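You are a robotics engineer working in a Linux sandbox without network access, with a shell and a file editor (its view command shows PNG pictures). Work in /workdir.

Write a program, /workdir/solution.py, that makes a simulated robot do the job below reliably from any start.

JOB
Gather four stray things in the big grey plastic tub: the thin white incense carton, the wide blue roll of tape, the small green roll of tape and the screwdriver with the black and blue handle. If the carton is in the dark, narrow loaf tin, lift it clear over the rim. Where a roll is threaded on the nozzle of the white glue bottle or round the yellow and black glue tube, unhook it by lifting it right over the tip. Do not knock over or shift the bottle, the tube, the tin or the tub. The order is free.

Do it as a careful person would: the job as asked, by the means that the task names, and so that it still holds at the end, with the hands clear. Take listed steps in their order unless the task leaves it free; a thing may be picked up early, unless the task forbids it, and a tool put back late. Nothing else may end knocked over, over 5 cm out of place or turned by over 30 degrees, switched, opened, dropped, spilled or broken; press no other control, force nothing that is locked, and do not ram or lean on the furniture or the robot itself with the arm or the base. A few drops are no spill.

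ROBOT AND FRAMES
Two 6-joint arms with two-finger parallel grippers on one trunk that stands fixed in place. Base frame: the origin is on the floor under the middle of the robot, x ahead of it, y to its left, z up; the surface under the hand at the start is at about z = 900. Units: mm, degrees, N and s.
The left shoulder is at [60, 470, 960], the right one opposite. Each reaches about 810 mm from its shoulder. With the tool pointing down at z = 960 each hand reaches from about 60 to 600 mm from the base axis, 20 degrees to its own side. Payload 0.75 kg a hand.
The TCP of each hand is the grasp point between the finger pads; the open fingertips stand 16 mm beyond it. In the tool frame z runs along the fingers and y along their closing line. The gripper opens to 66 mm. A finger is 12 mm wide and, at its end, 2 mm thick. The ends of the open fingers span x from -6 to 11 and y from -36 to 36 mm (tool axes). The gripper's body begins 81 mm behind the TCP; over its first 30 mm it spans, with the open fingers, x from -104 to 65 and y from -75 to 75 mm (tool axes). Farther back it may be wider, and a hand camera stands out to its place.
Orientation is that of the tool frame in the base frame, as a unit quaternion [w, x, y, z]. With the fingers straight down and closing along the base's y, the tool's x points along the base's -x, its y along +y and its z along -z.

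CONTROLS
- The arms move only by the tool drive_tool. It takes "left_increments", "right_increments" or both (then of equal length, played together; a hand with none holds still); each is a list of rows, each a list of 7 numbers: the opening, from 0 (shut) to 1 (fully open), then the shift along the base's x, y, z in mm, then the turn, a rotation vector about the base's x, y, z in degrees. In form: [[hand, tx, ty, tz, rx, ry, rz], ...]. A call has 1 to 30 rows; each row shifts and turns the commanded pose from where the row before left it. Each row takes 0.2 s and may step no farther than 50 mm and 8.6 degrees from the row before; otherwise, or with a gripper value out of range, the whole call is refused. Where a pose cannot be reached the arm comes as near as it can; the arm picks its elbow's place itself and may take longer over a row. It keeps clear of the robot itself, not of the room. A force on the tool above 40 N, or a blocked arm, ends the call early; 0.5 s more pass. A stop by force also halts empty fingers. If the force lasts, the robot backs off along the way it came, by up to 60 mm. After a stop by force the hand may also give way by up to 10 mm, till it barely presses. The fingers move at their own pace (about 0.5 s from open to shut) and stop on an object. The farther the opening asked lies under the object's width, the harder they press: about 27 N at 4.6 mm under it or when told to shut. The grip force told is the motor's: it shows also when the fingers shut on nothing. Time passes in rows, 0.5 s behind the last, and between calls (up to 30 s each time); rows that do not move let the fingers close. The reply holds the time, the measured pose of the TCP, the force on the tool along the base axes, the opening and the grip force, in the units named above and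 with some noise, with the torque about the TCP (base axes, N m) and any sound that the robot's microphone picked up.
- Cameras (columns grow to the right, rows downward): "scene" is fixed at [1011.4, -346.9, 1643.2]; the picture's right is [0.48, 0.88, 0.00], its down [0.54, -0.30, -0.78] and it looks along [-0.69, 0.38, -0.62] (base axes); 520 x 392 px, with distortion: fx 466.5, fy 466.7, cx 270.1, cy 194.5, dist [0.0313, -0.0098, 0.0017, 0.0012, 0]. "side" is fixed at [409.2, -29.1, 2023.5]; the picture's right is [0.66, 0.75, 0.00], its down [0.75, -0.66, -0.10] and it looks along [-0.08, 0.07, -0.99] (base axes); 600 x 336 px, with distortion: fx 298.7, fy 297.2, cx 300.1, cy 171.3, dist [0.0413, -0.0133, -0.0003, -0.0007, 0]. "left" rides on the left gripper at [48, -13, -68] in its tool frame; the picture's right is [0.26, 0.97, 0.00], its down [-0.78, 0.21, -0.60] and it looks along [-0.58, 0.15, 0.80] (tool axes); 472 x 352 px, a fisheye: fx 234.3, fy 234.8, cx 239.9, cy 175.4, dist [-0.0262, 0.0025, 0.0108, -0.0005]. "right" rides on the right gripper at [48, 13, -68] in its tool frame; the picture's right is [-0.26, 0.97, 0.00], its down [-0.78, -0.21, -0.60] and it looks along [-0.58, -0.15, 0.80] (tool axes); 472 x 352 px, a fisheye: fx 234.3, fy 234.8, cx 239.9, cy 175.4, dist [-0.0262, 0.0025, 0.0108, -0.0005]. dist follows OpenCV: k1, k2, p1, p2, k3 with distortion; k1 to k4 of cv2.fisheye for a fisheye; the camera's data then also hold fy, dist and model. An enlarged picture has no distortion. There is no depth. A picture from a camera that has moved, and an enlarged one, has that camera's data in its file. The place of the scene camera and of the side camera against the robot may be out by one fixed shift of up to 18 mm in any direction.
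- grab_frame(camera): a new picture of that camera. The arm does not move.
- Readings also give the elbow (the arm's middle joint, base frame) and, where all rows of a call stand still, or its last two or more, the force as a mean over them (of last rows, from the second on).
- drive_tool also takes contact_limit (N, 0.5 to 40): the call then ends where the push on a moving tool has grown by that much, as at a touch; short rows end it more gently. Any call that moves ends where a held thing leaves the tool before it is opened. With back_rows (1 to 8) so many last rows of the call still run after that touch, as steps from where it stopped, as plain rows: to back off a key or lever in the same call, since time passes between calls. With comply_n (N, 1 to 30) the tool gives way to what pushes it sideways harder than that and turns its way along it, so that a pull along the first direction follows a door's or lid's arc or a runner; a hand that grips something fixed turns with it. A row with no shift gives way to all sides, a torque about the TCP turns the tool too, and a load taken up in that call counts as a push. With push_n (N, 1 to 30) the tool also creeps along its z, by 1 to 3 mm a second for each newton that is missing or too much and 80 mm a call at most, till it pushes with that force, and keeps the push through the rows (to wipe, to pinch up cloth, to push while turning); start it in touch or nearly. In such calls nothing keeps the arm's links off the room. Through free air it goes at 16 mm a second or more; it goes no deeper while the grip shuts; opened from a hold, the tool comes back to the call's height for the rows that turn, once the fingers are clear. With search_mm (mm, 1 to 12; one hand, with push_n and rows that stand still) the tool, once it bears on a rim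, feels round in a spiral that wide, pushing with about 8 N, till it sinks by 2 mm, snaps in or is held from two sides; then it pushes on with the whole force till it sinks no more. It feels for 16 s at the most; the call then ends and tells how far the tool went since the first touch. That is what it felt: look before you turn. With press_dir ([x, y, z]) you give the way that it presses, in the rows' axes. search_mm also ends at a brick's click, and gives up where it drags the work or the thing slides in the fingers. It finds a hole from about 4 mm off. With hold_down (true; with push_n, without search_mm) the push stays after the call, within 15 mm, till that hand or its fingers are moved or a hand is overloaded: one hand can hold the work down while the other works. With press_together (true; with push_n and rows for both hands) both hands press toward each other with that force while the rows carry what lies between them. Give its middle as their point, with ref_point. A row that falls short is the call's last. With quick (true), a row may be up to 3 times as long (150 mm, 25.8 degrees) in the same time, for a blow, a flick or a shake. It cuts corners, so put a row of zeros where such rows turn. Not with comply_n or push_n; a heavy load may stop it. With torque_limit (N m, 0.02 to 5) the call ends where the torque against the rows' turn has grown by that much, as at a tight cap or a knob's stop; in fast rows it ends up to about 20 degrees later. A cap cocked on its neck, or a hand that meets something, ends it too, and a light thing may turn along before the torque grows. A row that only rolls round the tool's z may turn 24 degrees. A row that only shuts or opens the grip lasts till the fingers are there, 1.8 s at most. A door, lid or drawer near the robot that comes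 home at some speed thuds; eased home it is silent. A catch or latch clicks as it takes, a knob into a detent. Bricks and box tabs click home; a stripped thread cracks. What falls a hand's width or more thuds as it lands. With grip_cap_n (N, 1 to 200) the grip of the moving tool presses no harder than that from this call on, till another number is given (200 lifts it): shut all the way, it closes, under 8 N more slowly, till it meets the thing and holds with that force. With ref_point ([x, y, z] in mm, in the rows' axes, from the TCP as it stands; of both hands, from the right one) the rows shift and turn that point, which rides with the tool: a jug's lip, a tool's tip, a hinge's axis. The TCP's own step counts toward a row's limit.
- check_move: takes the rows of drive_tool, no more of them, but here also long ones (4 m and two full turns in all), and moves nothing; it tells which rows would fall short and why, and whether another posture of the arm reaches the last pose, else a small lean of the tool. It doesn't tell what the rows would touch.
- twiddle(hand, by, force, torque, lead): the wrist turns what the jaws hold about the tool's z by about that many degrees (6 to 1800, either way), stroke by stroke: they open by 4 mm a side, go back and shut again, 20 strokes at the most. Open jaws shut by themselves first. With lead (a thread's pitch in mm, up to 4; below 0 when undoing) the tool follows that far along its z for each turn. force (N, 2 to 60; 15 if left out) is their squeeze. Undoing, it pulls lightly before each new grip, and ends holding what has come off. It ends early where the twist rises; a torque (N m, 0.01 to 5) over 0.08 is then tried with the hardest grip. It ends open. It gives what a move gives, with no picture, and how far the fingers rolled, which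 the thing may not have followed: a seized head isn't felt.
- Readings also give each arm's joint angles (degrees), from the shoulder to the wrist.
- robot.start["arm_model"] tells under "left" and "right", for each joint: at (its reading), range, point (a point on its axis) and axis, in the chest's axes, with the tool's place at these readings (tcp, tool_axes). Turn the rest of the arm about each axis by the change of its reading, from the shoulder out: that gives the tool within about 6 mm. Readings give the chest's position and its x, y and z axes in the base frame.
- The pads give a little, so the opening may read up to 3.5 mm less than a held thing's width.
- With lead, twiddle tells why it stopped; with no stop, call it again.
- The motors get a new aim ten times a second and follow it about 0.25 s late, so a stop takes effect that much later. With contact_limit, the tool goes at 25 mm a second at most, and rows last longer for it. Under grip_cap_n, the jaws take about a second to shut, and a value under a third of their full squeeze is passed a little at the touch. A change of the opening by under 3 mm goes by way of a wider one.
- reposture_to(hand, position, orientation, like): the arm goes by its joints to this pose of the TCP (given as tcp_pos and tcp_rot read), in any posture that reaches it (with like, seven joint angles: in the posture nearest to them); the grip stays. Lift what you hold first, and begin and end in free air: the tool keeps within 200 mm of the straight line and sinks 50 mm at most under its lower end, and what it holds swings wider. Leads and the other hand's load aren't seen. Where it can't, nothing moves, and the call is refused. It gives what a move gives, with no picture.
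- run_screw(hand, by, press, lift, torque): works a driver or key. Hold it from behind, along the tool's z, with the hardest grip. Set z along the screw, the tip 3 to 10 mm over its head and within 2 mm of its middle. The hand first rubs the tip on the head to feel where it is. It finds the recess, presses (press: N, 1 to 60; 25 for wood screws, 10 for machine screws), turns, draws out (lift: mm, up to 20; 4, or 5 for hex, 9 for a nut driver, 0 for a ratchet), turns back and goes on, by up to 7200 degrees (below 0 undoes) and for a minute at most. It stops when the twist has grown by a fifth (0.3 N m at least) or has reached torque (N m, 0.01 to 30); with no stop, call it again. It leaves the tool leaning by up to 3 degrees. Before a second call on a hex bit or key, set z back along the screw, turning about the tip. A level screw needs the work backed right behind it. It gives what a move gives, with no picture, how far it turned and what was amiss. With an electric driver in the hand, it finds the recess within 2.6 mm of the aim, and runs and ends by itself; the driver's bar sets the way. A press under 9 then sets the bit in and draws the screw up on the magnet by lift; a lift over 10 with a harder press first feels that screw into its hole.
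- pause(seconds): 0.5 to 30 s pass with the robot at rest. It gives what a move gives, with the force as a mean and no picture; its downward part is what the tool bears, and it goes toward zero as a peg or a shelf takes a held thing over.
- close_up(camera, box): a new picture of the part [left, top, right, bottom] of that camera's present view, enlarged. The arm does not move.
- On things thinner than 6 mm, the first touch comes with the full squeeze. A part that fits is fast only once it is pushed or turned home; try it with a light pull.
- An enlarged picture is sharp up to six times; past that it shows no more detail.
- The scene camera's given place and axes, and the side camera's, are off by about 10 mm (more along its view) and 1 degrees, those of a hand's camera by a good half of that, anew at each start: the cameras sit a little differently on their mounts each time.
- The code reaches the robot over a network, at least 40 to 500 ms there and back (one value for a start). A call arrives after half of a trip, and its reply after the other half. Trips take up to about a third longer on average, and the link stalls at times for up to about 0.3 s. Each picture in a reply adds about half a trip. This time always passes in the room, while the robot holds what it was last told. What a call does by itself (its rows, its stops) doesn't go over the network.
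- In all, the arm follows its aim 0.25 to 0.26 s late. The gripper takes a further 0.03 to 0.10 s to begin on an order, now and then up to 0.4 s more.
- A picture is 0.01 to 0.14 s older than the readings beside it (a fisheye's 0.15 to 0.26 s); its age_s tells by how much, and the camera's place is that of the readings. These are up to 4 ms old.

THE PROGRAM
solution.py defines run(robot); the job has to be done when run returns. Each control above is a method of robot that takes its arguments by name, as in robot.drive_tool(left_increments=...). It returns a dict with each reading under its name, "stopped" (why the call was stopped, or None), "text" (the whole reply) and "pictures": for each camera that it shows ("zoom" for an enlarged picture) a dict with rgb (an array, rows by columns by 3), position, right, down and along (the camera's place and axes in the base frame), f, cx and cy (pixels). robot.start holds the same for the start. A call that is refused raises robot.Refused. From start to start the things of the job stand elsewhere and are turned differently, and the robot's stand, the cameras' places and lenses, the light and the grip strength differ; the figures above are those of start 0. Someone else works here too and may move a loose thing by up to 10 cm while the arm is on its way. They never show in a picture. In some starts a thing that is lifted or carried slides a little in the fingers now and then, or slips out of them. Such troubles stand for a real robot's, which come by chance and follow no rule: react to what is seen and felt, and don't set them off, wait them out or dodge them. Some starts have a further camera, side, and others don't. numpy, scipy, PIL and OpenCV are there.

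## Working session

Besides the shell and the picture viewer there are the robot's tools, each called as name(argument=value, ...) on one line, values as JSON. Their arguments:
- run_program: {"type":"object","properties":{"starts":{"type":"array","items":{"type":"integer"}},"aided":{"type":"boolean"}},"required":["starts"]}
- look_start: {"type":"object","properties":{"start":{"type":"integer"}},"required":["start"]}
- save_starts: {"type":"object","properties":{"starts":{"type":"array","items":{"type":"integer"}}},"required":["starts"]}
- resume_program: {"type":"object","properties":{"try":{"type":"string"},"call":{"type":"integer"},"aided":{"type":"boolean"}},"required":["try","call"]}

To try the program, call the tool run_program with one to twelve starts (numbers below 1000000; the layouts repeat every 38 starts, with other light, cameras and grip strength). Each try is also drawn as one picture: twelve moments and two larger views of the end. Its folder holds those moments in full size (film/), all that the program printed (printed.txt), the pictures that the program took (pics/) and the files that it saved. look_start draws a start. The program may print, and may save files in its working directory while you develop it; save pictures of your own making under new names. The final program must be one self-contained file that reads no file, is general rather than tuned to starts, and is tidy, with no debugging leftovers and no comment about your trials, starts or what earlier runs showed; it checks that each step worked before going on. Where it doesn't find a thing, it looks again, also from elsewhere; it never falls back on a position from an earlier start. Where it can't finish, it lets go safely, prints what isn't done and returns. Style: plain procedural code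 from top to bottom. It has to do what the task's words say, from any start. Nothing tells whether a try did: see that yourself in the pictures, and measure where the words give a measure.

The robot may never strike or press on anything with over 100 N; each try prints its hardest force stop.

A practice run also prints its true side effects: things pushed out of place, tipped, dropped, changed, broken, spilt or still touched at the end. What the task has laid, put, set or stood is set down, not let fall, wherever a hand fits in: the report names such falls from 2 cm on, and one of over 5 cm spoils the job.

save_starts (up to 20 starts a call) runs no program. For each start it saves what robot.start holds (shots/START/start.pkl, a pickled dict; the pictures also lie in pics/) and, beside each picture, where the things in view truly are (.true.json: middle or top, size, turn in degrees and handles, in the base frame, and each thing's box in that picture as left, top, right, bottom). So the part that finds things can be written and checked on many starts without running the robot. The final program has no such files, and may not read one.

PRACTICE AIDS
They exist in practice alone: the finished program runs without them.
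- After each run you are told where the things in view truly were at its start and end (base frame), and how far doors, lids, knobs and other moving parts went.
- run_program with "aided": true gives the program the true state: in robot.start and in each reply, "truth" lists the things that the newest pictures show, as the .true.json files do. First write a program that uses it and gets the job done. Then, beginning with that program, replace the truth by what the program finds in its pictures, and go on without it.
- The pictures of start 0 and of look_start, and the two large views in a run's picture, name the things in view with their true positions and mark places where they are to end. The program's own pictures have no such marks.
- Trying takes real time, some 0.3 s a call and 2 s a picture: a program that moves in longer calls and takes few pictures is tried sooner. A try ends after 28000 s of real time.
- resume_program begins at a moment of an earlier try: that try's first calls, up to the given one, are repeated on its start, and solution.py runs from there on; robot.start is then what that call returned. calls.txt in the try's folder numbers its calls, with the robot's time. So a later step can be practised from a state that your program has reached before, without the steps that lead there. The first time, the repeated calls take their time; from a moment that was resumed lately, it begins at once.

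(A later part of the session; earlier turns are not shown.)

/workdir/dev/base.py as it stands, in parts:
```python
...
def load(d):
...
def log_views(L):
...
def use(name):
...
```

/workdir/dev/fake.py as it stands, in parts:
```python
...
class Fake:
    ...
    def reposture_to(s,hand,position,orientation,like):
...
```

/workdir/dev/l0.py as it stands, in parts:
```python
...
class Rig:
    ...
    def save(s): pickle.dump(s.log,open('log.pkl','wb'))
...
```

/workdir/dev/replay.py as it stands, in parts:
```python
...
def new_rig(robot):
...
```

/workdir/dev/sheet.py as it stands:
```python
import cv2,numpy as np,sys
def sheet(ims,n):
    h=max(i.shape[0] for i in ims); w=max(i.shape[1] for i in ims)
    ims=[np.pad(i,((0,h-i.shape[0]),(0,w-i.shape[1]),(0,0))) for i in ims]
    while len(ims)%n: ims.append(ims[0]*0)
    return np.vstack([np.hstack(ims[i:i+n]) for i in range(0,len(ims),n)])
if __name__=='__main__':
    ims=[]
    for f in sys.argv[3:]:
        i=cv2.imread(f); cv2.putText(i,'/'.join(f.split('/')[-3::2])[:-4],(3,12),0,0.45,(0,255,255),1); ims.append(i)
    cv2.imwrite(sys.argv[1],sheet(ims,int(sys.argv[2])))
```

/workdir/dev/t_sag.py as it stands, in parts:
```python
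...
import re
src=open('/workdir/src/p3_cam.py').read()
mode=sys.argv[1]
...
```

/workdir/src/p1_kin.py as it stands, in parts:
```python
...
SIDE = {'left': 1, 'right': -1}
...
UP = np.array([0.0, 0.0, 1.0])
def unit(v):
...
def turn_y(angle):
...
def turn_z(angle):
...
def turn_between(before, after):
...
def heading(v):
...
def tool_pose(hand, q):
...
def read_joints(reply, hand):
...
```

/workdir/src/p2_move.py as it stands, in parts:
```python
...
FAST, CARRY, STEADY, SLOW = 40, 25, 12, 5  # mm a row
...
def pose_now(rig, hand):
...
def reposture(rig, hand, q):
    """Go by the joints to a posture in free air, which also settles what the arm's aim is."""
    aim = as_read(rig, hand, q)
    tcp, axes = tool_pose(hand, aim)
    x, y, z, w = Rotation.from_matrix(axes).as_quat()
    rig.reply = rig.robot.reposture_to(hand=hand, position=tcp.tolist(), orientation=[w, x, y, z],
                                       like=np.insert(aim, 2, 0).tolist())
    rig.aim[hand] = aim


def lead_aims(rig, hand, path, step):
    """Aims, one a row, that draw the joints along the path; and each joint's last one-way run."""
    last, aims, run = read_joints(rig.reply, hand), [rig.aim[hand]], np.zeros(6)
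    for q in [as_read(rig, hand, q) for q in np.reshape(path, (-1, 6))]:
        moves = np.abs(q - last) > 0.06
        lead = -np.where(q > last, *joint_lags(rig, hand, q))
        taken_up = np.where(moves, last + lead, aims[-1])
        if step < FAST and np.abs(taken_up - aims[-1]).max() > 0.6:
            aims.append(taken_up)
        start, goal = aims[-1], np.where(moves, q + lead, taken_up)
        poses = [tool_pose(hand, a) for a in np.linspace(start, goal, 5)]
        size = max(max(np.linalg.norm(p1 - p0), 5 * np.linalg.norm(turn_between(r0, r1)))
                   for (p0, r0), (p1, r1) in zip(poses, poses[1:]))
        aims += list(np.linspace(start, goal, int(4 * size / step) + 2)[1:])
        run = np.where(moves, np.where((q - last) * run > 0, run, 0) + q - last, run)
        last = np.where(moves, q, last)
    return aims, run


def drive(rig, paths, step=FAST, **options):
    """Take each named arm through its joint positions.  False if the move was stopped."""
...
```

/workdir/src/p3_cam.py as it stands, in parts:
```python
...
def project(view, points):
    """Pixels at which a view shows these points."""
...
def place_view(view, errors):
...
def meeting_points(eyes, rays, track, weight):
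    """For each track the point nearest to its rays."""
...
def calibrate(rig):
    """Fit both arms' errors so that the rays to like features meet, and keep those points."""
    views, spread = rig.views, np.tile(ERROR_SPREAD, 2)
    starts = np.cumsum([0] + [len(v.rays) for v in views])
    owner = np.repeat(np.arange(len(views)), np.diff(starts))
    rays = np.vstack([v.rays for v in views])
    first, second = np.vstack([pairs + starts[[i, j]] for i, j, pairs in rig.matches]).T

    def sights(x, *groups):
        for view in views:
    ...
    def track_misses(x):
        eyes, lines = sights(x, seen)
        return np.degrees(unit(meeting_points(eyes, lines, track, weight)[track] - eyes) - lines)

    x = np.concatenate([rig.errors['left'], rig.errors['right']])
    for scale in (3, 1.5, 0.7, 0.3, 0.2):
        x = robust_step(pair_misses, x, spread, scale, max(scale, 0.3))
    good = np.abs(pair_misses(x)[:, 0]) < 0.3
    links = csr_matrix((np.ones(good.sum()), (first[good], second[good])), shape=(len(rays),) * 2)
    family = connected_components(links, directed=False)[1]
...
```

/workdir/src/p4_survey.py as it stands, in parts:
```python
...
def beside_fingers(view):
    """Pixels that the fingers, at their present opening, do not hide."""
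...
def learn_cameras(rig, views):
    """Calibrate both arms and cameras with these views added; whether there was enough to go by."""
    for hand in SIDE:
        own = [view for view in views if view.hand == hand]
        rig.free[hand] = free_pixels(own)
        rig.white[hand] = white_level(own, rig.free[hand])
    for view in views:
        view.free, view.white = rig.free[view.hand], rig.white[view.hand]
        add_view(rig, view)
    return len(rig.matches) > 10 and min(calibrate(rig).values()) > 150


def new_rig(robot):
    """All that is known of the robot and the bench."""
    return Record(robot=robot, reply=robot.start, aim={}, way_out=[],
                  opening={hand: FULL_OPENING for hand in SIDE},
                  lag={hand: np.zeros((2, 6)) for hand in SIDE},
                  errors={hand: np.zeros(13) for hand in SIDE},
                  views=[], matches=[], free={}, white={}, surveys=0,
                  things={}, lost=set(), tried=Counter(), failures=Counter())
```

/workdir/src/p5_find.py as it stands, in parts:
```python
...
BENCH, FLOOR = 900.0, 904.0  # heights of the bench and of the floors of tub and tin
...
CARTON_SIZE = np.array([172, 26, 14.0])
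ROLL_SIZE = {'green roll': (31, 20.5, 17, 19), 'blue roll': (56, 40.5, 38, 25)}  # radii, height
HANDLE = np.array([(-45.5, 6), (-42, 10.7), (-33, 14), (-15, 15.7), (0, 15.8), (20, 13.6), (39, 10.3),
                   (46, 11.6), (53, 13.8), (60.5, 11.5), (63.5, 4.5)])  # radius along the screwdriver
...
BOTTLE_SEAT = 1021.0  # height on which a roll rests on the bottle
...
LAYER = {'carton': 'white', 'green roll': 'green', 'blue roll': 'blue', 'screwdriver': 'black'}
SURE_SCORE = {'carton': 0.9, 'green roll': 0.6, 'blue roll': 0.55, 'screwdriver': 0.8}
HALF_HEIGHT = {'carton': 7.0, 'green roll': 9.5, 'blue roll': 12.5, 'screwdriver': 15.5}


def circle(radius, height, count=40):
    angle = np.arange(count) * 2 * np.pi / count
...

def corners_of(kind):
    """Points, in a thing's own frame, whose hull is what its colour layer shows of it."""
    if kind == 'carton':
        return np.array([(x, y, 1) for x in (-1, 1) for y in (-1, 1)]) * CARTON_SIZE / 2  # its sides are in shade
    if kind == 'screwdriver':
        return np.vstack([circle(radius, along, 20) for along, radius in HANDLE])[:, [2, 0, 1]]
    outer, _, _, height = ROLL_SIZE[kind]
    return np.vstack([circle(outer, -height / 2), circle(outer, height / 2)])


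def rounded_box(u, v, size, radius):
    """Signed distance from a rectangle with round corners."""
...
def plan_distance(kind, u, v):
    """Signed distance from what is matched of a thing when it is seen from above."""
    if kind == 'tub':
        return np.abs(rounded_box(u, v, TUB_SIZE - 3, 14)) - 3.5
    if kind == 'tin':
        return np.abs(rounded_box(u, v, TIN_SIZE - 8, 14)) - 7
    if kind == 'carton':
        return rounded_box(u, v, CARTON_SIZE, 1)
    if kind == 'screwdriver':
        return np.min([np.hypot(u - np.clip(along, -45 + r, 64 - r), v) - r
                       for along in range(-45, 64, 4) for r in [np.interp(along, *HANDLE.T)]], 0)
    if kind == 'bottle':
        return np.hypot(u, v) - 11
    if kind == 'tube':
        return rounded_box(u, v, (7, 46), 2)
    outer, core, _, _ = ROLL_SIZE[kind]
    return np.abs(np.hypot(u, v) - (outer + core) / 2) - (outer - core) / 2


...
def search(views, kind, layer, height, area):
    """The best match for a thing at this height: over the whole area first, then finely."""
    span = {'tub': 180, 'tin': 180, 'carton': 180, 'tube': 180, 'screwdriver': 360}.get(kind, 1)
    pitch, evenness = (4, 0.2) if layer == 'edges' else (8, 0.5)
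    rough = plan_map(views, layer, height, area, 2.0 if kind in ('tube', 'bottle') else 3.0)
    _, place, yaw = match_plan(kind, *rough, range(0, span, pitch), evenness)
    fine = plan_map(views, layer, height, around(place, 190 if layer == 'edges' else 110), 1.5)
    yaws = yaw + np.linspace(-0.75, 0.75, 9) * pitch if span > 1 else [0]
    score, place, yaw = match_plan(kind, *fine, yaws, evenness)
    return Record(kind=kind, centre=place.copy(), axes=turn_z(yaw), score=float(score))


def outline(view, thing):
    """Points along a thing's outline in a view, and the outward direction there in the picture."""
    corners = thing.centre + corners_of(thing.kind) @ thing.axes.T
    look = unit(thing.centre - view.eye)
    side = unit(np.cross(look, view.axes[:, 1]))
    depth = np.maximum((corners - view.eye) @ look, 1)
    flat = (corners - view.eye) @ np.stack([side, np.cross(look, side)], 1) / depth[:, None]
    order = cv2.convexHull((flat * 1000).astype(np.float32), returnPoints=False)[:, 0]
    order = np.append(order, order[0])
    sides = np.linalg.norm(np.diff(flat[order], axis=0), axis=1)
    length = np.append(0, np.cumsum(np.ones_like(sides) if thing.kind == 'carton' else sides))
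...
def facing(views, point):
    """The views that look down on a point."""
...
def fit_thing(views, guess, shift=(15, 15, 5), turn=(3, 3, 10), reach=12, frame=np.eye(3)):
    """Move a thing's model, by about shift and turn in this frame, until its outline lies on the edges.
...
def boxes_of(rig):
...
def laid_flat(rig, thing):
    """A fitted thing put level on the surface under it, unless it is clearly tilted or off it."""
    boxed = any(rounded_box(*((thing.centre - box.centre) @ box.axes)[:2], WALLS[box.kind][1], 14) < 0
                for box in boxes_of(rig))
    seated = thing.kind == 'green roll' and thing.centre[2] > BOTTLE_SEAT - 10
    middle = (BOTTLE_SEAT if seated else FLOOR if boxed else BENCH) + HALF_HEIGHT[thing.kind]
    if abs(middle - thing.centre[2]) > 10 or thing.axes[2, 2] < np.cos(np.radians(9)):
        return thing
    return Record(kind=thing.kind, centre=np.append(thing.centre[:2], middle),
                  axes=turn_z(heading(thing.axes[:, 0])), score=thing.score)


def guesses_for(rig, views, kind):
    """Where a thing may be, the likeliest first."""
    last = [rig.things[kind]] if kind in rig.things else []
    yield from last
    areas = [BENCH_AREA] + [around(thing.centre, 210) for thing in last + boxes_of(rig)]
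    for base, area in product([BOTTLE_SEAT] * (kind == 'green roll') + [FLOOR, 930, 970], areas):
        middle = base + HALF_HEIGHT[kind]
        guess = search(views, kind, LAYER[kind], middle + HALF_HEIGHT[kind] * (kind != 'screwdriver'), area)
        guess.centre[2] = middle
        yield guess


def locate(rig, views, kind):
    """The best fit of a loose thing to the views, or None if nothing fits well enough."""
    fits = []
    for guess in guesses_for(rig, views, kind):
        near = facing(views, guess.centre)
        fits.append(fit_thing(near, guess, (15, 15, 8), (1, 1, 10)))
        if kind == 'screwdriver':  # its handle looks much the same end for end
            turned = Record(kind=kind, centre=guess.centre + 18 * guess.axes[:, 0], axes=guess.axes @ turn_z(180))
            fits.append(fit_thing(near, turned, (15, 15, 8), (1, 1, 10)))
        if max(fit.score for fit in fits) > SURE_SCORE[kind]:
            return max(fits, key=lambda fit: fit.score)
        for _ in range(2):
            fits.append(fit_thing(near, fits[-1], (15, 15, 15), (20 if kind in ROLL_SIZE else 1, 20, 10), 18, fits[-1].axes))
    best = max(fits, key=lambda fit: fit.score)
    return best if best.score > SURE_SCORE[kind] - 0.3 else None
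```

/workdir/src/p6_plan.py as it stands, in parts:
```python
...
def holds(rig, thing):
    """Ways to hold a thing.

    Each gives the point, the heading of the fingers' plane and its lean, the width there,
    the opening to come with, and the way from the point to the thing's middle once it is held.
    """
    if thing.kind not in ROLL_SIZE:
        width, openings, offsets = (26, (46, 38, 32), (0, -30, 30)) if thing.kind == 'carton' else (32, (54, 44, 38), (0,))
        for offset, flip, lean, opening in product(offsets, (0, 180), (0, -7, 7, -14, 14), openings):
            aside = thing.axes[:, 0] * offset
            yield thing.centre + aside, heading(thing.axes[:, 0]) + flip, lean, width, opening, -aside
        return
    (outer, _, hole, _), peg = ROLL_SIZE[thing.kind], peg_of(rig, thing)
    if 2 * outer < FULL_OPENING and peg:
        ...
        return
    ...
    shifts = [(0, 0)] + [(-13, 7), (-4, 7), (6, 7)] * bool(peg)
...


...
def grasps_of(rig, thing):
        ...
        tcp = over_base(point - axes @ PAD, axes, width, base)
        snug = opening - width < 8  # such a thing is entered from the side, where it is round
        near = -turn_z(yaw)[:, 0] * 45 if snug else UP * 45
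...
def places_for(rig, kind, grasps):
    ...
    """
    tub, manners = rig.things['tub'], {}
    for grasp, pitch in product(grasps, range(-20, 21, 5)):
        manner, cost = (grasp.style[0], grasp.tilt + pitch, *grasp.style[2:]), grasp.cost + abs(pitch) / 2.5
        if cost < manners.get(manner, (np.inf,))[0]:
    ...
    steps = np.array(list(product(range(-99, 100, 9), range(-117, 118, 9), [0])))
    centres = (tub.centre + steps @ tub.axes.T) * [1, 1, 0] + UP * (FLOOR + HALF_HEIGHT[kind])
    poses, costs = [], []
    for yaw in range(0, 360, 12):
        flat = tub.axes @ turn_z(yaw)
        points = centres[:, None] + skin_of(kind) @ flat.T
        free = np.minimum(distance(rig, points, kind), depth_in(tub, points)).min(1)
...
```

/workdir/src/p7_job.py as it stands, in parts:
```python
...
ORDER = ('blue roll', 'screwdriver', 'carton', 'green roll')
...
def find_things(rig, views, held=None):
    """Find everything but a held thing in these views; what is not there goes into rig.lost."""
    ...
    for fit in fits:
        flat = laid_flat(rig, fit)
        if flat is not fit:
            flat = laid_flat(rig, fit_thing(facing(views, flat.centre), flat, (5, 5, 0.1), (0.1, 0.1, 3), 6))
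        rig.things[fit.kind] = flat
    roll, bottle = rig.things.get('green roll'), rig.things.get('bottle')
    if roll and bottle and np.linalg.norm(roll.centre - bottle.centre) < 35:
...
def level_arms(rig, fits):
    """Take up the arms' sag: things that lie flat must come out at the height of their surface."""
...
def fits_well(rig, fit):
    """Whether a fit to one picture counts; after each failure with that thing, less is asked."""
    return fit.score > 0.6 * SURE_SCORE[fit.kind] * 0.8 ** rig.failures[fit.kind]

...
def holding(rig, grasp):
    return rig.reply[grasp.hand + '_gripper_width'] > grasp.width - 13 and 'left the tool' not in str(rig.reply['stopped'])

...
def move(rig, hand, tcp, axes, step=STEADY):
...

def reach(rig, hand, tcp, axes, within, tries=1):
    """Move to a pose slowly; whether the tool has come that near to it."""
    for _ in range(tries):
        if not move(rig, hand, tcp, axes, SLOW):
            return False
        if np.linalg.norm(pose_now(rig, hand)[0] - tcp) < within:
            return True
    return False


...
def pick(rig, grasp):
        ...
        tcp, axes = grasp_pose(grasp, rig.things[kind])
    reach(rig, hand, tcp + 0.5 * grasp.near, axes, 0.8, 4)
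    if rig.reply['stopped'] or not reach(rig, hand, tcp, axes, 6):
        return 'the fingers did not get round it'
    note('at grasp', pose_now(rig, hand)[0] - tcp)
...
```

View /workdir/view/a.png

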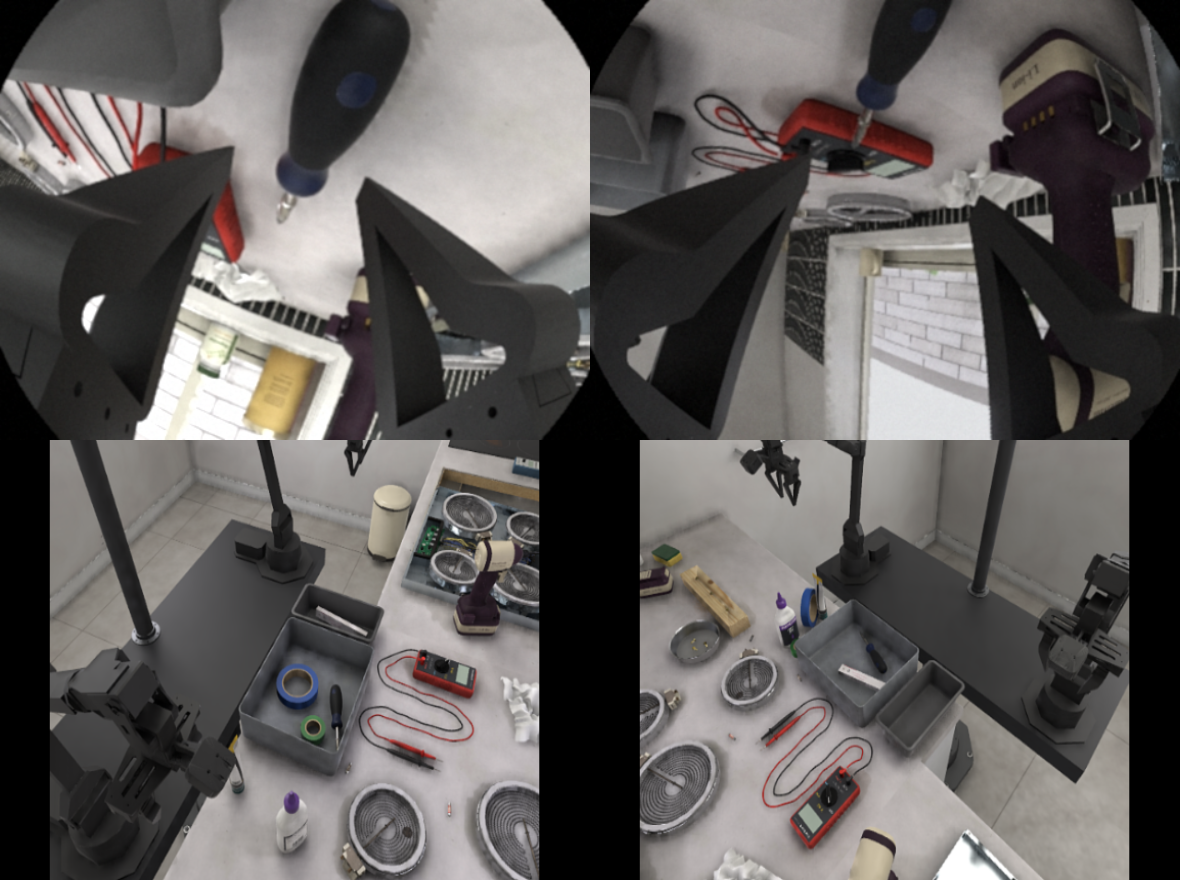

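```bash
cd /workdir && cp -r src /tmp/src_017 && python - <<'E'
def edit(f,*pairs):
    s=open(f).read()
    for a,b in pairs:
        assert s.count(a)==1,(f,a,s.count(a)); s=s.replace(a,b)
    open(f,'w').write(s)
edit('src/p2_move.py',
('''    rig.reply = rig.robot.reposture_to(hand=hand, position=tcp.tolist(), orientation=[w, x, y, z],
                                       like=np.insert(aim, 2, 0).tolist())
    rig.aim[hand] = aim
''','''    try:
        rig.reply = rig.robot.reposture_to(hand=hand, position=tcp.tolist(), orientation=[w, x, y, z],
                                           like=np.insert(aim, 2, 0).tolist())
        rig.aim[hand] = read_joints(rig.reply, hand) if rig.reply['stopped'] else aim
    except rig.robot.Refused:
        drive(rig, {hand: q})


def ramp(hand, start, goal, step):
    """Aims that lead from one to another, with the tool's steps no longer than this."""
    poses = [tool_pose(hand, aim) for aim in np.linspace(start, goal, 5)]
    size = max(max(np.linalg.norm(p1 - p0), 5 * np.linalg.norm(turn_between(r0, r1)))
               for (p0, r0), (p1, r1) in zip(poses, poses[1:]))
    return list(np.linspace(start, goal, int(4 * size / step) + 2)[1:])
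'''),
('''            aims.append(taken_up)
        start, goal = aims[-1], np.where(moves, q + lead, taken_up)
        poses = [tool_pose(hand, a) for a in np.linspace(start, goal, 5)]
        size = max(max(np.linalg.norm(p1 - p0), 5 * np.linalg.norm(turn_between(r0, r1)))
                   for (p0, r0), (p1, r1) in zip(poses, poses[1:]))
        aims += list(np.linspace(start, goal, int(4 * size / step) + 2)[1:])
''','''            aims += ramp(hand, aims[-1], taken_up, FAST)
        aims += ramp(hand, aims[-1], np.where(moves, q + lead, taken_up), step)
'''))
edit('src/p3_cam.py',
('''    eyes, lines = sights(x, seen)
    good = miss < 0.3
    count = np.bincount(track, good)
    mean_line = np.stack([np.bincount(track, good * c) for c in lines.T], 1) / np.maximum(count, 1)[:, None]
    sure = (count >= 3) & (np.linalg.norm(mean_line, axis=1) < np.cos(np.radians(4)))
    rig.points = meeting_points(eyes, lines, track, weight)[sure]
    return {hand: int(sum(views[i].hand == hand for i in owner[seen[good]])) for hand in SIDE}
''','''    sights(x)
    return min(sum(views[i].hand == hand for i in owner[seen[miss < 0.3]]) for hand in SIDE)
'''),
('''    """Fit both arms' errors so that the rays to like features meet, and keep those points."""''',
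'''    """Fit both arms' errors so that the rays to like features meet.

    Returns how many rays do so, of the hand that has fewer.
    """'''))
edit('src/p4_survey.py',
("min(calibrate(rig).values()) > 150","calibrate(rig) > 150"),
("reply=robot.start, aim={}, way_out=[],\n","reply=robot.start, way_out=[],\n                  aim={hand: read_joints(robot.start, hand) for hand in SIDE},\n"))
edit('src/p5_find.py',
("""HALF_HEIGHT = {'carton': 7.0, 'green roll': 9.5, 'blue roll': 12.5, 'screwdriver': 15.5}
""","""HALF_HEIGHT = {'carton': 7.0, 'green roll': 9.5, 'blue roll': 12.5, 'screwdriver': 15.5}
HALF_WIDTH = {'carton': 13.0, 'green roll': 31.0, 'blue roll': 56.0, 'screwdriver': 16.0}
FLAT, ON_SIDE = np.eye(3), np.array([[1.0, 0, 0], [0, 0, -1], [0, 1, 0]])  # axes at heading 0
"""),
('''def corners_of(kind):
    """Points, in a thing's own frame, whose hull is what its colour layer shows of it."""
    if kind == 'carton':
        return np.array([(x, y, 1) for x in (-1, 1) for y in (-1, 1)]) * CARTON_SIZE / 2  # its sides are in shade
    if kind == 'screwdriver':
        return np.vstack([circle(radius, along, 20) for along, radius in HANDLE])[:, [2, 0, 1]]
    outer, _, _, height = ROLL_SIZE[kind]
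''','''def on_side(axes):
    return abs(axes[2, 2]) < 0.6


def resting(kind, axes):
    """The level way of lying that is nearest to these axes, and the height of the middle then."""
    return (ON_SIDE, HALF_WIDTH[kind]) if on_side(axes) else (FLAT, HALF_HEIGHT[kind])


def corners_of(thing):
    """Points, in a thing's own frame, whose hull is what its colour layer shows of it."""
    if thing.kind == 'carton':  # only its upper face: the others are in shade
        corners = np.array(list(product((-1, 1), repeat=3))) * CARTON_SIZE / 2
        return corners[corners[:, 1 if on_side(thing.axes) else 2] > 0]
    if thing.kind == 'screwdriver':
        return np.vstack([circle(radius, along, 20) for along, radius in HANDLE])[:, [2, 0, 1]]
    outer, _, _, height = ROLL_SIZE[thing.kind]
'''),
("corners_of(thing.kind)","corners_of(thing)"),
("""        return rounded_box(u, v, (7, 46), 2)
""","""        return rounded_box(u, v, (7, 46), 2)
    if kind == 'roll on edge':
        return rounded_box(u, v, (54, 22), 2)
"""),
("""    span = {'tub': 180, 'tin': 180, 'carton': 180, 'tube': 180, 'screwdriver': 360}.get(kind, 1)
""","""    span = 360 if kind == 'screwdriver' else 1 if kind in ('bottle', *ROLL_SIZE) else 180
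"""),
("""    middle = (BOTTLE_SEAT if seated else FLOOR if boxed else BENCH) + HALF_HEIGHT[thing.kind]
    if abs(middle - thing.centre[2]) > 10 or thing.axes[2, 2] < np.cos(np.radians(9)):
        return thing
    return Record(kind=thing.kind, centre=np.append(thing.centre[:2], middle),
                  axes=turn_z(heading(thing.axes[:, 0])), score=thing.score)
""","""    rest, half = resting(thing.kind, thing.axes)
    middle = (BOTTLE_SEAT if seated else FLOOR if boxed else BENCH) + half
    axes = turn_z(heading(thing.axes[:, 0])) @ rest
    if abs(middle - thing.centre[2]) > 10 or np.linalg.norm(turn_between(axes, thing.axes)) > 9:
        return thing
    return Record(kind=thing.kind, centre=np.append(thing.centre[:2], middle), axes=axes, score=thing.score)
"""),
("""    for base, area in product([BOTTLE_SEAT] * (kind == 'green roll') + [FLOOR, 930, 970], areas):
        middle = base + HALF_HEIGHT[kind]
        guess = search(views, kind, LAYER[kind], middle + HALF_HEIGHT[kind] * (kind != 'screwdriver'), area)
        guess.centre[2] = middle
        yield guess
""","""    ways = ([(BOTTLE_SEAT, FLAT)] * (kind == 'green roll') + [(FLOOR, FLAT)]
            + [(FLOOR, ON_SIDE)] * (kind != 'screwdriver') + [(930, FLAT), (970, FLAT)]
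            + [(945, turn_y(-25)), (945, turn_y(25))] * (kind not in ROLL_SIZE))
    for (base, axes), area in product(ways, areas):
        half = resting(kind, axes)[1]
        if kind in ROLL_SIZE and on_side(axes):
            found = search(views, 'roll on edge', LAYER[kind], base + 2 * half - 10, area)
        else:
            found = search(views, kind, LAYER[kind], base + half * (1 if kind == 'screwdriver' else 2), area)
        yield Record(kind=kind, centre=np.append(found.centre[:2], base + half), axes=found.axes @ axes)
"""),
("best.score > SURE_SCORE[kind] - 0.3","best.score > 0.75 * SURE_SCORE[kind]"))
edit('src/p6_plan.py',
("""    if thing.kind not in ROLL_SIZE:
        width, openings, offsets = (26, (46, 38, 32), (0, -30, 30)) if thing.kind == 'carton' else (32, (54, 44, 38), (0,))
        for offset, flip, lean, opening in product(offsets, (0, 180), (0, -7, 7, -14, 14), openings):
            aside = thing.axes[:, 0] * offset
            yield thing.centre + aside, heading(thing.axes[:, 0]) + flip, lean, width, opening, -aside
        return
""","""    if thing.kind not in ROLL_SIZE or on_side(thing.axes):
        width = 2 * (HALF_HEIGHT if on_side(thing.axes) else HALF_WIDTH)[thing.kind]
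        spots = {'carton': [(0, 0, 0), (-30, 0, 0), (30, 0, 0)], 'screwdriver': [(0, 0, 0)],
                 'green roll': [(0, 20, 0)], 'blue roll': [(0, 45, 0)]}[thing.kind] @ thing.axes.T
        for spot, flip, lean, play in product(spots, (0, 180), (0, -7, 7, -14, 14), (20, 12, 6)):
            yield thing.centre + spot, heading(thing.axes[:, 0]) + flip, lean, width, width + play, -spot
        return
"""),
("snug = opening - width < 8 ","snug = opening - width < 5 "),
("""    tub, manners = rig.things['tub'], {}
""","""    tub, manners = rig.things['tub'], {}
    rest, half = resting(kind, grasps[0].thing.axes if grasps else FLAT)
"""),
("UP * (FLOOR + HALF_HEIGHT[kind])","UP * (FLOOR + half)"),
("flat = tub.axes @ turn_z(yaw)\n","flat = tub.axes @ turn_z(yaw) @ rest\n"))
edit('src/p7_job.py',
("""        flat = laid_flat(rig, fit)
        if flat is not fit:
            flat = laid_flat(rig, fit_thing(facing(views, flat.centre), flat, (5, 5, 0.1), (0.1, 0.1, 3), 6))
        rig.things[fit.kind] = flat
""","""        flat = laid_flat(rig, fit)
        if flat is not fit:
            flat = fit_thing(facing(views, flat.centre), flat, (5, 5, 0.1), (0.1, 0.1, 3), 6)
        rig.things[fit.kind] = laid_flat(rig, flat) if flat.score > fit.score - 0.15 else fit
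"""),
('''after each failure with that thing, less is asked."""
    return fit.score > 0.6 * SURE_SCORE[fit.kind] * 0.8 ** rig.failures[fit.kind]''',
'''after failures with that thing, less is asked."""
    return fit.score > SURE_SCORE[fit.kind] * max(0.6 - 0.1 * rig.failures[fit.kind], 0.35)'''),
("> grasp.width - 13 and","> grasp.width / 3 and"),
('''def reach(rig, hand, tcp, axes, within, tries=1):
    """Move to a pose slowly; whether the tool has come that near to it."""
    for _ in range(tries):
        if not move(rig, hand, tcp, axes, SLOW):
            return False
        if np.linalg.norm(pose_now(rig, hand)[0] - tcp) < within:
            return True
    return False
''','''def reach(rig, hand, tcp, axes, tries=1):
    """Move to a pose slowly, correcting what is left.  False if something holds the tool back."""
    for attempt in range(tries):
        if not move(rig, hand, tcp, axes, SLOW):
            return False
        miss = np.linalg.norm(pose_now(rig, hand)[0] - tcp)
        if miss < 0.8 or miss > (8 if attempt else 15):
            break
    return miss < 6
'''),
("""    reach(rig, hand, tcp + 0.5 * grasp.near, axes, 0.8, 4)
    if rig.reply['stopped'] or not reach(rig, hand, tcp, axes, 6):
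""","""    if not reach(rig, hand, tcp + 0.5 * grasp.near, axes, 4) or not reach(rig, hand, tcp, axes):
"""))
E
cat dev/t_surv.py dev/replay.py
```

```text
exec(open('/workdir/dev/base.py').read()); use('t_look')
def surveys(run,starts):
    for s in starts:
        for i,S in enumerate(pickle.load(open(f'/workdir/runs/{run}_start{s}/surveys.pkl','rb'))):
            S.s=s; S.i=i
            for v in S.views: v.boxes=[S.after['tub'],S.after['tin']]
            yield S
if __name__=='__main__':
    for S in surveys('011',[5]):
        if S.i: break
        c=S.before['carton']; V=facing(S.views,c.centre); t=fit_thing(V,c,(15,15,8),(1,1,10))
        print(c.centre,t.centre,t.score,S.truth['incense box']['centre'],heading(t.axes[:,0]),S.truth['incense box']['yaw'])
        ims=[]
        for v in V:
            e=find_edges(v,t,3)
            if len(e.shown)>20: 
                f=Record(view=v,s=S.s,call=len(e.shown)); t.score=len(e.close)/len(e.shown); ims.append(detail(f,t,300))
        tile(ims[:15],5)
# replay.py run start: feeds the logged replies to a saved program and keeps its one-picture fits and its later surveys
import sys,pickle,os,copy
run_,s=sys.argv[1:3]
exec(open(f'/workdir/dev/sol_{run_}.py').read())
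f=open(f'/workdir/runs/{run_}_start{s}/log.pkl','rb'); L=[]
try:
    while True: L.append(pickle.load(f))
except (EOFError,pickle.UnpicklingError): pass
L=L[0] if isinstance(L[0],list) else L
class Rep:
    class Refused(Exception): pass
    start=L[0][2]; i=0
    def __getattr__(s,name):
        def call(**kw):
            s.i+=1; assert L[s.i][0]==name,(s.i,name); return L[s.i][2]
        return call
R=Rep(); F=[]; S=[]; _fit=fit_thing; _find=find_things
def bare(v):
    v=Record(**v.__dict__); v.layers={}; v.__dict__.pop('marks',0); v.__dict__.pop('rays',0); return v
def fit_thing(views,guess,*a):
    t=_fit(views,guess,*a)
    if len(views)==1 and sys._getframe(1).f_code.co_name in('seen_within','load_seen'):
        F.append(Record(call=R.i,view=bare(views[0]),guess=guess,fit=t,args=a,truth=L[R.i][2].get('truth'),held=sys._getframe(1).f_code.co_name=='load_seen',things=dict(RIG.things)))
    return t
def find_things(rig,views,held=None):
    before=copy.deepcopy(rig.things); r=_find(rig,views,held)
    if rig.surveys>1 and len(S)<3:
        T={t['name']:t for e in L[R.i-45:R.i+1] if not isinstance(e[2],str) for t in e[2].get('truth') or []}
        S.append(Record(call=R.i,views=[bare(v) for v in views],before=before,after=copy.deepcopy(rig.things),lost=set(rig.lost),truth=T,held=held))
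    return r
_new=new_rig
def new_rig(robot):
    global RIG
    RIG=_new(robot); return RIG
os.chdir('/tmp')
note=lambda *a:None
try: _run(R)
except (AssertionError,IndexError) as e: print('replay ended',repr(e))
RIG.robot=None; RIG.views=[]
pickle.dump((F,RIG),open(f'/workdir/runs/{run_}_start{s}/fits.pkl','wb'))
pickle.dump(S,open(f'/workdir/runs/{run_}_start{s}/surveys.pkl','wb'))
print(s,len(F),len(S))
```

```bash
cd /workdir && python - <<'E'
f='src/p5_find.py'; s=open(f).read()
a=s[s.index("def locate("):]
b='''def locate(rig, views, kind):
    """The best fit of a loose thing to the views, or None if nothing fits well enough."""
    best = Record(score=0)
    for guess in guesses_for(rig, views, kind):
        near = facing(views, guess.centre)
        fits = [fit_thing(near, guess, (15, 15, 8), (1, 1, 10))]
        if kind == 'screwdriver':  # its handle looks much the same end for end
            turned = Record(kind=kind, centre=guess.centre + 18 * guess.axes[:, 0],
                            axes=guess.axes @ turn_z(180))
            fits.append(fit_thing(near, turned, (15, 15, 8), (1, 1, 10)))
        fit = max(fits, key=lambda fit: fit.score)
        for _ in range(2 if fit.score < SURE_SCORE[kind] else 0):  # it may lie aslant
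            turn = (20 if kind in ROLL_SIZE else 1, 20, 15)
            fit = fit_thing(near, fit, (15, 15, 15), turn, 18, fit.axes)
            fits.append(fit)
        best = max(best, *fits, key=lambda fit: fit.score)
        if best.score > SURE_SCORE[kind]:
            break
    if best.score < 0.75 * SURE_SCORE[kind]:
        return None
    if kind in ROLL_SIZE and on_side(best.axes):  # spin it so that its y points up
        level = unit(np.cross(UP, best.axes[:, 2]))
        best.axes = np.stack([level, np.cross(best.axes[:, 2], level), best.axes[:, 2]], 1)
    return best


'''
open(f,'w').write(s.replace(a,b))
E
cat > dev/t_odd.py <<'E'
# t_odd.py run start [survey numbers]: the current finder on the surveys of a logged try
exec(open('/workdir/dev/base.py').read()); use('t_plan')
note=lambda *a:None
def surveys_of(run,s):
    f=f'/workdir/runs/{run}_start{s}/odd.pkl'
    if os.path.exists(f): return pickle.load(open(f,'rb'))
    L=load(f'{run}_start{s}'); V=log_views(L); groups=[]; i=0
    while i<len(V):
        if i+31<len(V) and V[i+31].call-V[i].call==46 and V[i].hand!=V[i+1].hand: groups.append(V[i:i+32]); i+=32
        else: i+=1
    rig=new_rig(Record(start=L[0][2]))
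    for v in groups[0]: place_view(v,np.zeros(13))
    learn_cameras(rig,groups[0]); level_arms(rig,find_things(rig,rig.views)); find_things(rig,rig.views); rig.views=[]; rig.robot=None
    T=[]
    for g in groups:
        for v in g:
            place_view(v,rig.errors[v.hand]); v.free,v.white=rig.free[v.hand]&beside_fingers(v),rig.white[v.hand]; v.layers={}; v.__dict__.pop('marks',0)
        T.append({t['name']:t for v in g for t in v.truth or []})
        for v in g: v.truth=None
    pickle.dump((rig,groups,T),open(f,'wb')); return rig,groups,T
if __name__=='__main__':
    run,s=sys.argv[1:3]; rig,G,T=surveys_of(run,s); last={}
    for n in [int(a) for a in sys.argv[3:]] or range(len(G)):
        t0=time.time()
        for v in G[n]: v.boxes=boxes_of(rig)
        find_things(rig,G[n]); out=[]
        for k in ORDER:
            t=rig.things[k]; tr=T[n].get(NAME[k])
            if not tr: out.append(k+' no truth'); continue
            c=t.centre+(t.axes[:,0]*40 if k=='screwdriver' else 0)
            key=(*tr['centre'],k in rig.lost)
            if last.get(k)!=key and (n or np.linalg.norm(c-tr['centre'])>9):
                out.append('%s %s true %s tilt %.0f'%(k[:5],'LOST' if k in rig.lost else 'off %.0f tilt %.0f s%.2f'%(np.linalg.norm(c-tr['centre']),np.degrees(np.arccos(t.axes[2,2])),t.score),np.int32(tr['centre']),tr['tilt']))
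            last[k]=key
        print(s,n,'%.0fs'%(time.time()-t0),' | '.join(out),flush=True)
        for v in G[n]: v.layers={}
E
export OMP_NUM_THREADS=1 OPENBLAS_NUM_THREADS=1
( (python dev/t_odd.py 017 41 0 2 4 5 6 7;  python dev/t_odd.py 017 44;  python dev/t_odd.py 017 50 0 1 2 5 6) > /tmp/a.txt 2>&1 & (python dev/t_odd.py 017 42 0 1 2 6 7 8; python dev/t_odd.py 017 48 0 1 2 3 4 5; python dev/t_odd.py 017 51 0 1 2 3 4 6 7) > /tmp/b.txt 2>&1; wait); cat /tmp/a.txt /tmp/b.txt
```

```text
41 0 10s screw off 16 tilt 0 s0.91 true [572 403 914] tilt 92 | carto off 10 tilt 0 s0.95 true [349 195 911] tilt 90
41 2 9s blue  off 6 tilt 0 s0.92 true [ 376 -328  912] tilt 180
41 4 9s screw off 15 tilt 0 s0.87 true [574 371 915] tilt 92
41 5 19s screw off 10 tilt 0 s0.92 true [444 -78 919] tilt 92 | carto off 11 tilt 90 s0.80 true [375 208 917] tilt 90
41 6 42s screw off 10 tilt 0 s0.93 true [462 -70 919] tilt 92 | green off 8 tilt 0 s0.94 true [ 417 -120  913] tilt 0
41 7 13s blue  off 9 tilt 0 s0.88 true [335 -29 916] tilt 180
44 0 10s blue  off 13 tilt 0 s0.80 true [ 340 -257  912] tilt 0 | screw off 14 tilt 0 s0.99 true [572 453 914] tilt 92 | carto off 11 tilt 0 s1.00 true [352 231 911] tilt 90 | green off 13 tilt 0 s0.87 true [ 451 -303 1030] tilt 0
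44 1 15s blue  off 12 tilt 90 s0.92 true [333 -11 960] tilt 90
44 2 21s screw off 14 tilt 0 s0.98 true [579 452 915] tilt 92
44 3 46s blue  off 12 tilt 90 s0.90 true [340 -13 960] tilt 90 | screw off 12 tilt 0 s0.76 true [415  10 919] tilt 92 | carto off 11 tilt 0 s1.00 true [380 239 911] tilt 90
44 4 73s blue  off 12 tilt 90 s0.93 true [340 -19 960] tilt 90 | carto off 12 tilt 0 s0.71 true [333  60 911] tilt 90 | green off 12 tilt 0 s0.88 true [ 402 -193  909] tilt 180
44 5 72s green off 12 tilt 0 s0.86 true [461 -92 913] tilt 180
50 0 9s 
50 1 9s blue  off 1 tilt 0 s0.80 true [ 438 -326  912] tilt 0
50 2 13s blue  off 2 tilt 0 s0.88 true [ 528 -162  916] tilt 0 | screw off 3 tilt 0 s0.94 true [658 218 915] tilt 92
50 5 12s carto off 1 tilt 0 s1.00 true [482 139 911] tilt 90
50 6 12s carto off 1 tilt 0 s0.97 true [504 -67 911] tilt 90 | green off 2 tilt 0 s0.66 true [ 569 -408 1030] tilt 5
42 0 10s 
42 1 10s blue  off 6 tilt 0 s0.74 true [ 461 -404  912] tilt 180 | green off 6 tilt 0 s0.87 true [ 437 -317 1030] tilt 1
42 2 43s blue  off 5 tilt 0 s0.91 true [ 407 -165  916] tilt 180 | screw LOST true [500 125 915] tilt 92
42 6 78s carto LOST true [380 118 959] tilt 125
42 7 83s green off 8 tilt 90 s0.55 true [ 408 -181  936] tilt 81
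42 8 72s 
48 0 9s 
48 1 14s blue  off 3 tilt 90 s0.66 true [ 420 -302  956] tilt 90
48 2 12s screw off 1 tilt 0 s1.00 true [664 272 915] tilt 92
48 3 13s screw off 5 tilt 0 s0.86 true [365 -50 918] tilt 92 | carto off 4 tilt 0 s1.00 true [427 171 911] tilt 90
48 4 15s blue  off 4 tilt 90 s0.73 true [ 410 -310  954] tilt 90 | screw off 5 tilt 0 s0.87 true [365 -50 919] tilt 92 | carto off 3 tilt 0 s0.99 true [446  -4 911] tilt 90 | green off 4 tilt 0 s0.69 true [ 515 -234  909] tilt 180
48 5 9s 
51 0 9s screw off 9 tilt 0 s0.87 true [622 353 914] tilt 92 | green off 9 tilt 0 s0.79 true [ 503 -415 1030] tilt 0
51 1 10s blue  off 8 tilt 90 s0.80 true [ 394 -318  956] tilt 90
51 2 9s blue  off 7 tilt 90 s0.68 true [ 401 -318  954] tilt 90
51 3 13s blue  off 6 tilt 0 s0.94 true [ 458 -171  916] tilt 180 | screw off 10 tilt 3 s0.93 true [682 245 923] tilt 82
51 4 9s 
51 6 11s carto off 6 tilt 0 s0.95 true [434 144 911] tilt 90
51 7 15s carto off 5 tilt 0 s0.97 true [472 -68 911] tilt 90 | green off 8 tilt 0 s0.96 true [ 564 -284  909] tilt 0
```

```bash
cd /workdir && sed -n 1,40p dev/t_look.py | cut -c1-220; export OMP_NUM_THREADS=1 OPENBLAS_NUM_THREADS=1; cat > /tmp/t.py <<'E'
exec(open('/workdir/dev/base.py').read()); use('t_odd'); use('t_look')
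rig,G,T=surveys_of('017',42); V=G[6]
for v in V: v.boxes=boxes_of(rig)
print(rig.things['tin'].centre)
ims=[]
for kind in('carton','screwdriver'):
  for g in guesses_for(rig,V,kind):
    near=facing(V,g.centre); f=fit_thing(near,g,(15,15,8),(1,1,10)); s=[f.score]
    for _ in range(2): f=fit_thing(near,f,(15,15,15),(1,20,15),18,f.axes); s.append(f.score)
    if np.linalg.norm(g.centre[:2]-T[6][NAME[kind]]['centre'][:2])<90: print(kind[:3],g.centre.round(),g.axes[:,0],'->',f.centre.round(),f.axes[:,0],np.array(s))
  c=np.array(T[6][NAME[kind]]['centre'],float); near=facing(V,c)
  for v in sorted(near,key=lambda v:np.linalg.norm(v.eye-c))[:8:2]:
    p=project(v,c).astype(int); im=cv2.getRectSubPix(v.rgb,(200,200),(float(p[0]),float(p[1]))); ims.append(cv2.resize(im,(300,300)))
from PIL import Image
Image.fromarray(np.vstack([np.hstack(ims[:4]),np.hstack(ims[4:])])).save('view/a.png')
E
python /tmp/t.py
```

```text
exec(open('/workdir/dev/base.py').read())
use('show'); use('t_plan')
def true_of(f):
    t=[t for t in f.truth or [] if t['name']==NAME[f.guess.kind]]
    return t[0] if t else None
def off(fit,t):
    c=fit.centre+(fit.axes[:,0]*40 if fit.kind=='screwdriver' else 0); return c-t['centre']
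def looks(run,starts):
    for s in starts:
        F,RIG=fits(run,s)
        for f in F:
            f.s=s; f.view.boxes=[RIG.things['tub'],RIG.things['tin']]; f.held=f.args[0][1]==2; v=f.view
            if f.held:
                v.eye=v.tcp+v.tool@v.eye; v.axes=v.tool@v.axes; f.guess=carried(f.guess,v.tcp,v.tool)
            f.true=true_of(f); yield f
def detail(f,t,size=330):
    v=f.view; P=project(v,outline(v,t)[0]); lo=np.maximum(P.min(0)-12,0); hi=np.minimum(P.max(0)+12,(472,352)); c=(lo+hi)/2; r=(hi-lo).max()/2; k=size/2/r
    im=cv2.warpAffine(v.rgb,np.array([[k,0,size/2-k*c[0]],[0,k,size/2-k*c[1]]]),(size,size),flags=cv2.INTER_CUBIC)
    im=(255*(im/255)**0.6).astype(np.uint8)
    e=find_edges(v,t,3)
    for p in P: cv2.circle(im,tuple(np.round((p-c)*k+size/2).astype(int)),1,(255,255,0),-1)
    for p in e.pixels: cv2.circle(im,tuple(np.round((p-c)*k+size/2).astype(int)),1,(255,0,0),-1)
    cv2.putText(im,'%d.%d %.2f'%(f.s,f.call,t.score),(4,14),0,0.5,(0,0,255)); return im
def all_looks():
    yield from looks('010',S10)
    for p in sorted(glob.glob('/workdir/runs/01[1-9]_start*/fits.pkl')):
        run,s=p.split('/')[-2].split('_start')
        for f in fits(run,s)[0]: f.s=int(run[1:])*100+int(s); f.true=true_of(f); yield f
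S10=[0,1,2,3,5,6,7,9,12,13,16,25]
if __name__=='__main__':
    R={}
    for f in looks('010',S10):
        if f.held or not f.true: continue
        t=fit_thing([f.view],f.guess,*f.args); e=off(t,f.true)
        wrong=[]
        for d in ((30,0,0),(-30,0,0),(0,25,0),(15,0,0),(-60,0,0)):
            g=Record(kind=t.kind,centre=t.centre+t.axes@d,axes=t.axes); w=fit_thing([f.view],g,*f.args)
            if np.linalg.norm(w.centre-t.centre)>6: wrong.append(w.score)
        R.setdefault((t.kind,depth_in(f.view.boxes[0],t.centre)>0),[]).append('%d.%d %.2f/%.2f e%.0f w%.2f'%(f.s,f.call,t.score,t.plain,np.linalg.norm(e[:2]),max(wrong+[0])))
    for k,v in R.items(): print(k,' | '.join(v))
[365.5 149.5 970. ]
car [348. 149. 911.] [1.   0.01 0.  ] -> [348. 179. 893.] [ 1.    0.02 -0.02] [0.06 0.24 0.24]
car [378. 173. 917.] [-0.08  1.    0.  ] -> [381. 158. 918.] [-0.01  0.81 -0.59] [0.1 0.  0. ]
car [378. 172. 917.] [-0.08  1.    0.  ] -> [381. 158. 918.] [-0.01  0.81 -0.59] [0.1 0.  0. ]
car [381. 129. 937.] [-0.18  0.98  0.  ] -> [380. 119. 956.] [-0.02  0.82 -0.57] [0.12 0.33 0.34]
car [376. 173. 937.] [-0.1   0.99  0.  ] -> [379. 149. 936.] [-0.04  0.88 -0.47] [0.1  0.12 0.12]
car [382. 128. 937.] [-0.18  0.98  0.  ] -> [381. 105. 957.] [-0.05  0.89 -0.45] [0.15 0.2  0.32]
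car [376. 111. 977.] [-0.22  0.98  0.  ] -> [380. 119. 955.] [-0.02  0.82 -0.57] [0.18 0.41 0.26]
car [372. 135. 977.] [-0.19  0.98  0.  ] -> [380. 119. 955.] [-0.02  0.82 -0.57] [0.05 0.41 0.28]
car [371. 137. 977.] [-0.19  0.98  0.  ] -> [380. 119. 955.] [-0.02  0.82 -0.57] [0.18 0.31 0.28]
car [380. 126. 952.] [-0.12  0.9   0.42] -> [380. 119. 956.] [-0.02  0.82 -0.57] [0.07 0.46 0.35]
car [378. 137. 952.] [-0.12  0.9   0.42] -> [380. 119. 954.] [-0.02  0.84 -0.54] [0.19 0.34 0.41]
car [380. 125. 952.] [-0.12  0.9   0.42] -> [380. 119. 956.] [-0.02  0.82 -0.57] [0.07 0.43 0.35]
car [380. 126. 952.] [-0.12  0.9  -0.42] -> [380. 119. 956.] [-0.02  0.82 -0.57] [0.46 0.38 0.36]
car [378. 137. 952.] [-0.12  0.9  -0.42] -> [380. 119. 955.] [-0.02  0.82 -0.57] [0.44 0.41 0.27]
car [380. 125. 952.] [-0.12  0.9  -0.42] -> [380. 119. 956.] [-0.02  0.82 -0.57] [0.45 0.39 0.36]
scr [494. 171. 920.] [ 0.17 -0.98  0.  ] -> [494. 167. 916.] [ 0.16 -0.99 -0.02] [0.48 0.47 0.47]
scr [494. 170. 920.] [ 0.17 -0.98  0.  ] -> [494. 167. 916.] [ 0.16 -0.99 -0.02] [0.48 0.47 0.47]
scr [486. 182. 946.] [ 0.22 -0.97  0.  ] -> [494. 167. 916.] [ 0.16 -0.99 -0.02] [0.49 0.48 0.48]
```

View /workdir/view/a.png

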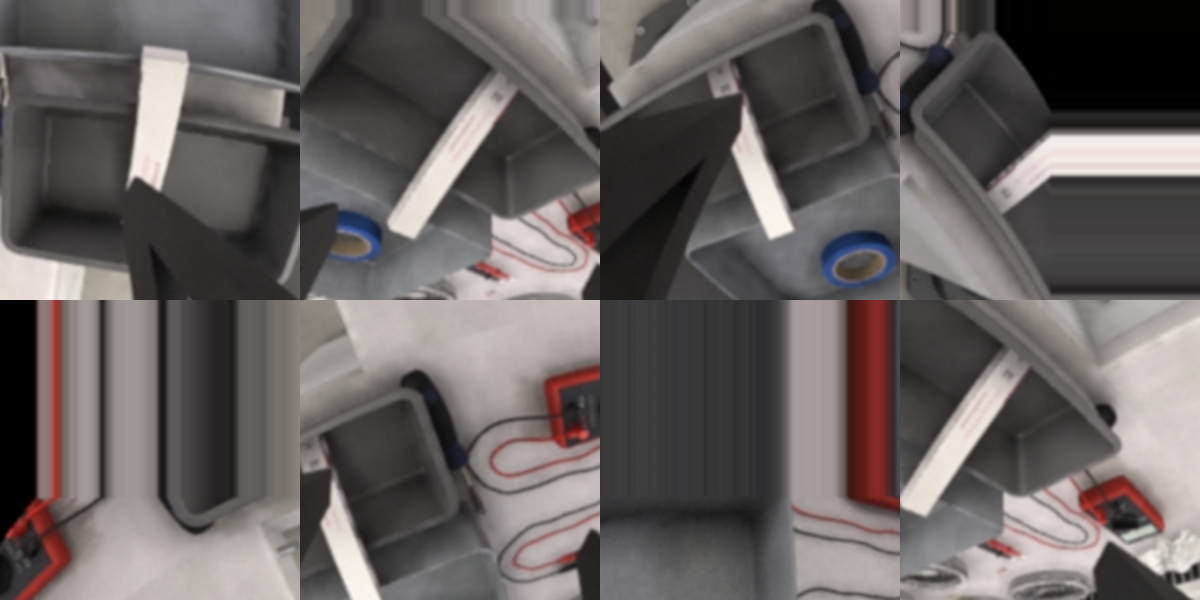

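```bash
cd /workdir && python - <<'E'
f='src/p5_find.py'; s=open(f).read()
s=s.replace("""    if thing.kind == 'carton':  # only its upper face: the others are in shade
        corners = np.array(list(product((-1, 1), repeat=3))) * CARTON_SIZE / 2
        return corners[corners[:, 1 if on_side(thing.axes) else 2] > 0]
""","""    if thing.kind == 'carton':  # only the faces that look upward: the others are in shade
        corners = np.array(list(product((-1, 1), repeat=3)))
        return corners[(corners * thing.axes[2]).max(1) > 0.35] * CARTON_SIZE / 2
""")
open(f,'w').write(s)
E
export OMP_NUM_THREADS=1 OPENBLAS_NUM_THREADS=1; python /tmp/t.py | grep car | cut -c40-
```

```text
> [348. 179. 893.] [ 1.    0.02 -0.02] [0.06 0.24 0.24]
] -> [381. 129. 942.] [-0.01  0.81 -0.59] [0.1  0.   0.04]
] -> [381. 129. 943.] [-0.01  0.81 -0.59] [0.1  0.   0.03]
] -> [380. 122. 958.] [-0.02  0.82 -0.58] [0.12 0.84 0.84]
] -> [380. 125. 956.] [-0.02  0.81 -0.58] [0.1  0.11 0.4 ]
] -> [382. 103. 956.] [-0.04  0.91 -0.42] [0.15 0.2  0.25]
] -> [380. 122. 958.] [-0.02  0.81 -0.58] [0.18 0.84 0.83]
] -> [380. 122. 958.] [-0.02  0.81 -0.58] [0.05 0.28 0.83]
] -> [380. 122. 958.] [-0.01  0.81 -0.58] [0.18 0.83 0.83]
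] -> [380. 122. 958.] [-0.02  0.82 -0.58] [0.18 0.33 0.85]
] -> [380. 122. 958.] [-0.02  0.81 -0.58] [0.11 0.27 0.83]
] -> [380. 122. 958.] [-0.02  0.82 -0.58] [0.19 0.32 0.85]
] -> [380. 122. 958.] [-0.02  0.82 -0.58] [0.77 0.84 0.84]
] -> [380. 122. 958.] [-0.02  0.81 -0.58] [0.75 0.83 0.83]
] -> [380. 122. 958.] [-0.02  0.82 -0.58] [0.77 0.84 0.84]
```

```bash
cd /workdir && cat src/p*.py dev/proxy.py > solution.py; cp solution.py dev/sol_018.py; sed -n '498,502p' runs/017_start41/calls.txt | cut -c1-100; python dev/fake.py 010_start9 | tail -5
```

```text
498 807.2 s drive_tool
499 811.4 s drive_tool
500 812.2 s reposture_to
501 813.0 s reposture_to
502 817.1 s drive_tool
blue roll: set down in the tub
screwdriver: set down in the tub
carton: set down in the tub
green roll: set down in the tub
All four things are in the tub.
```

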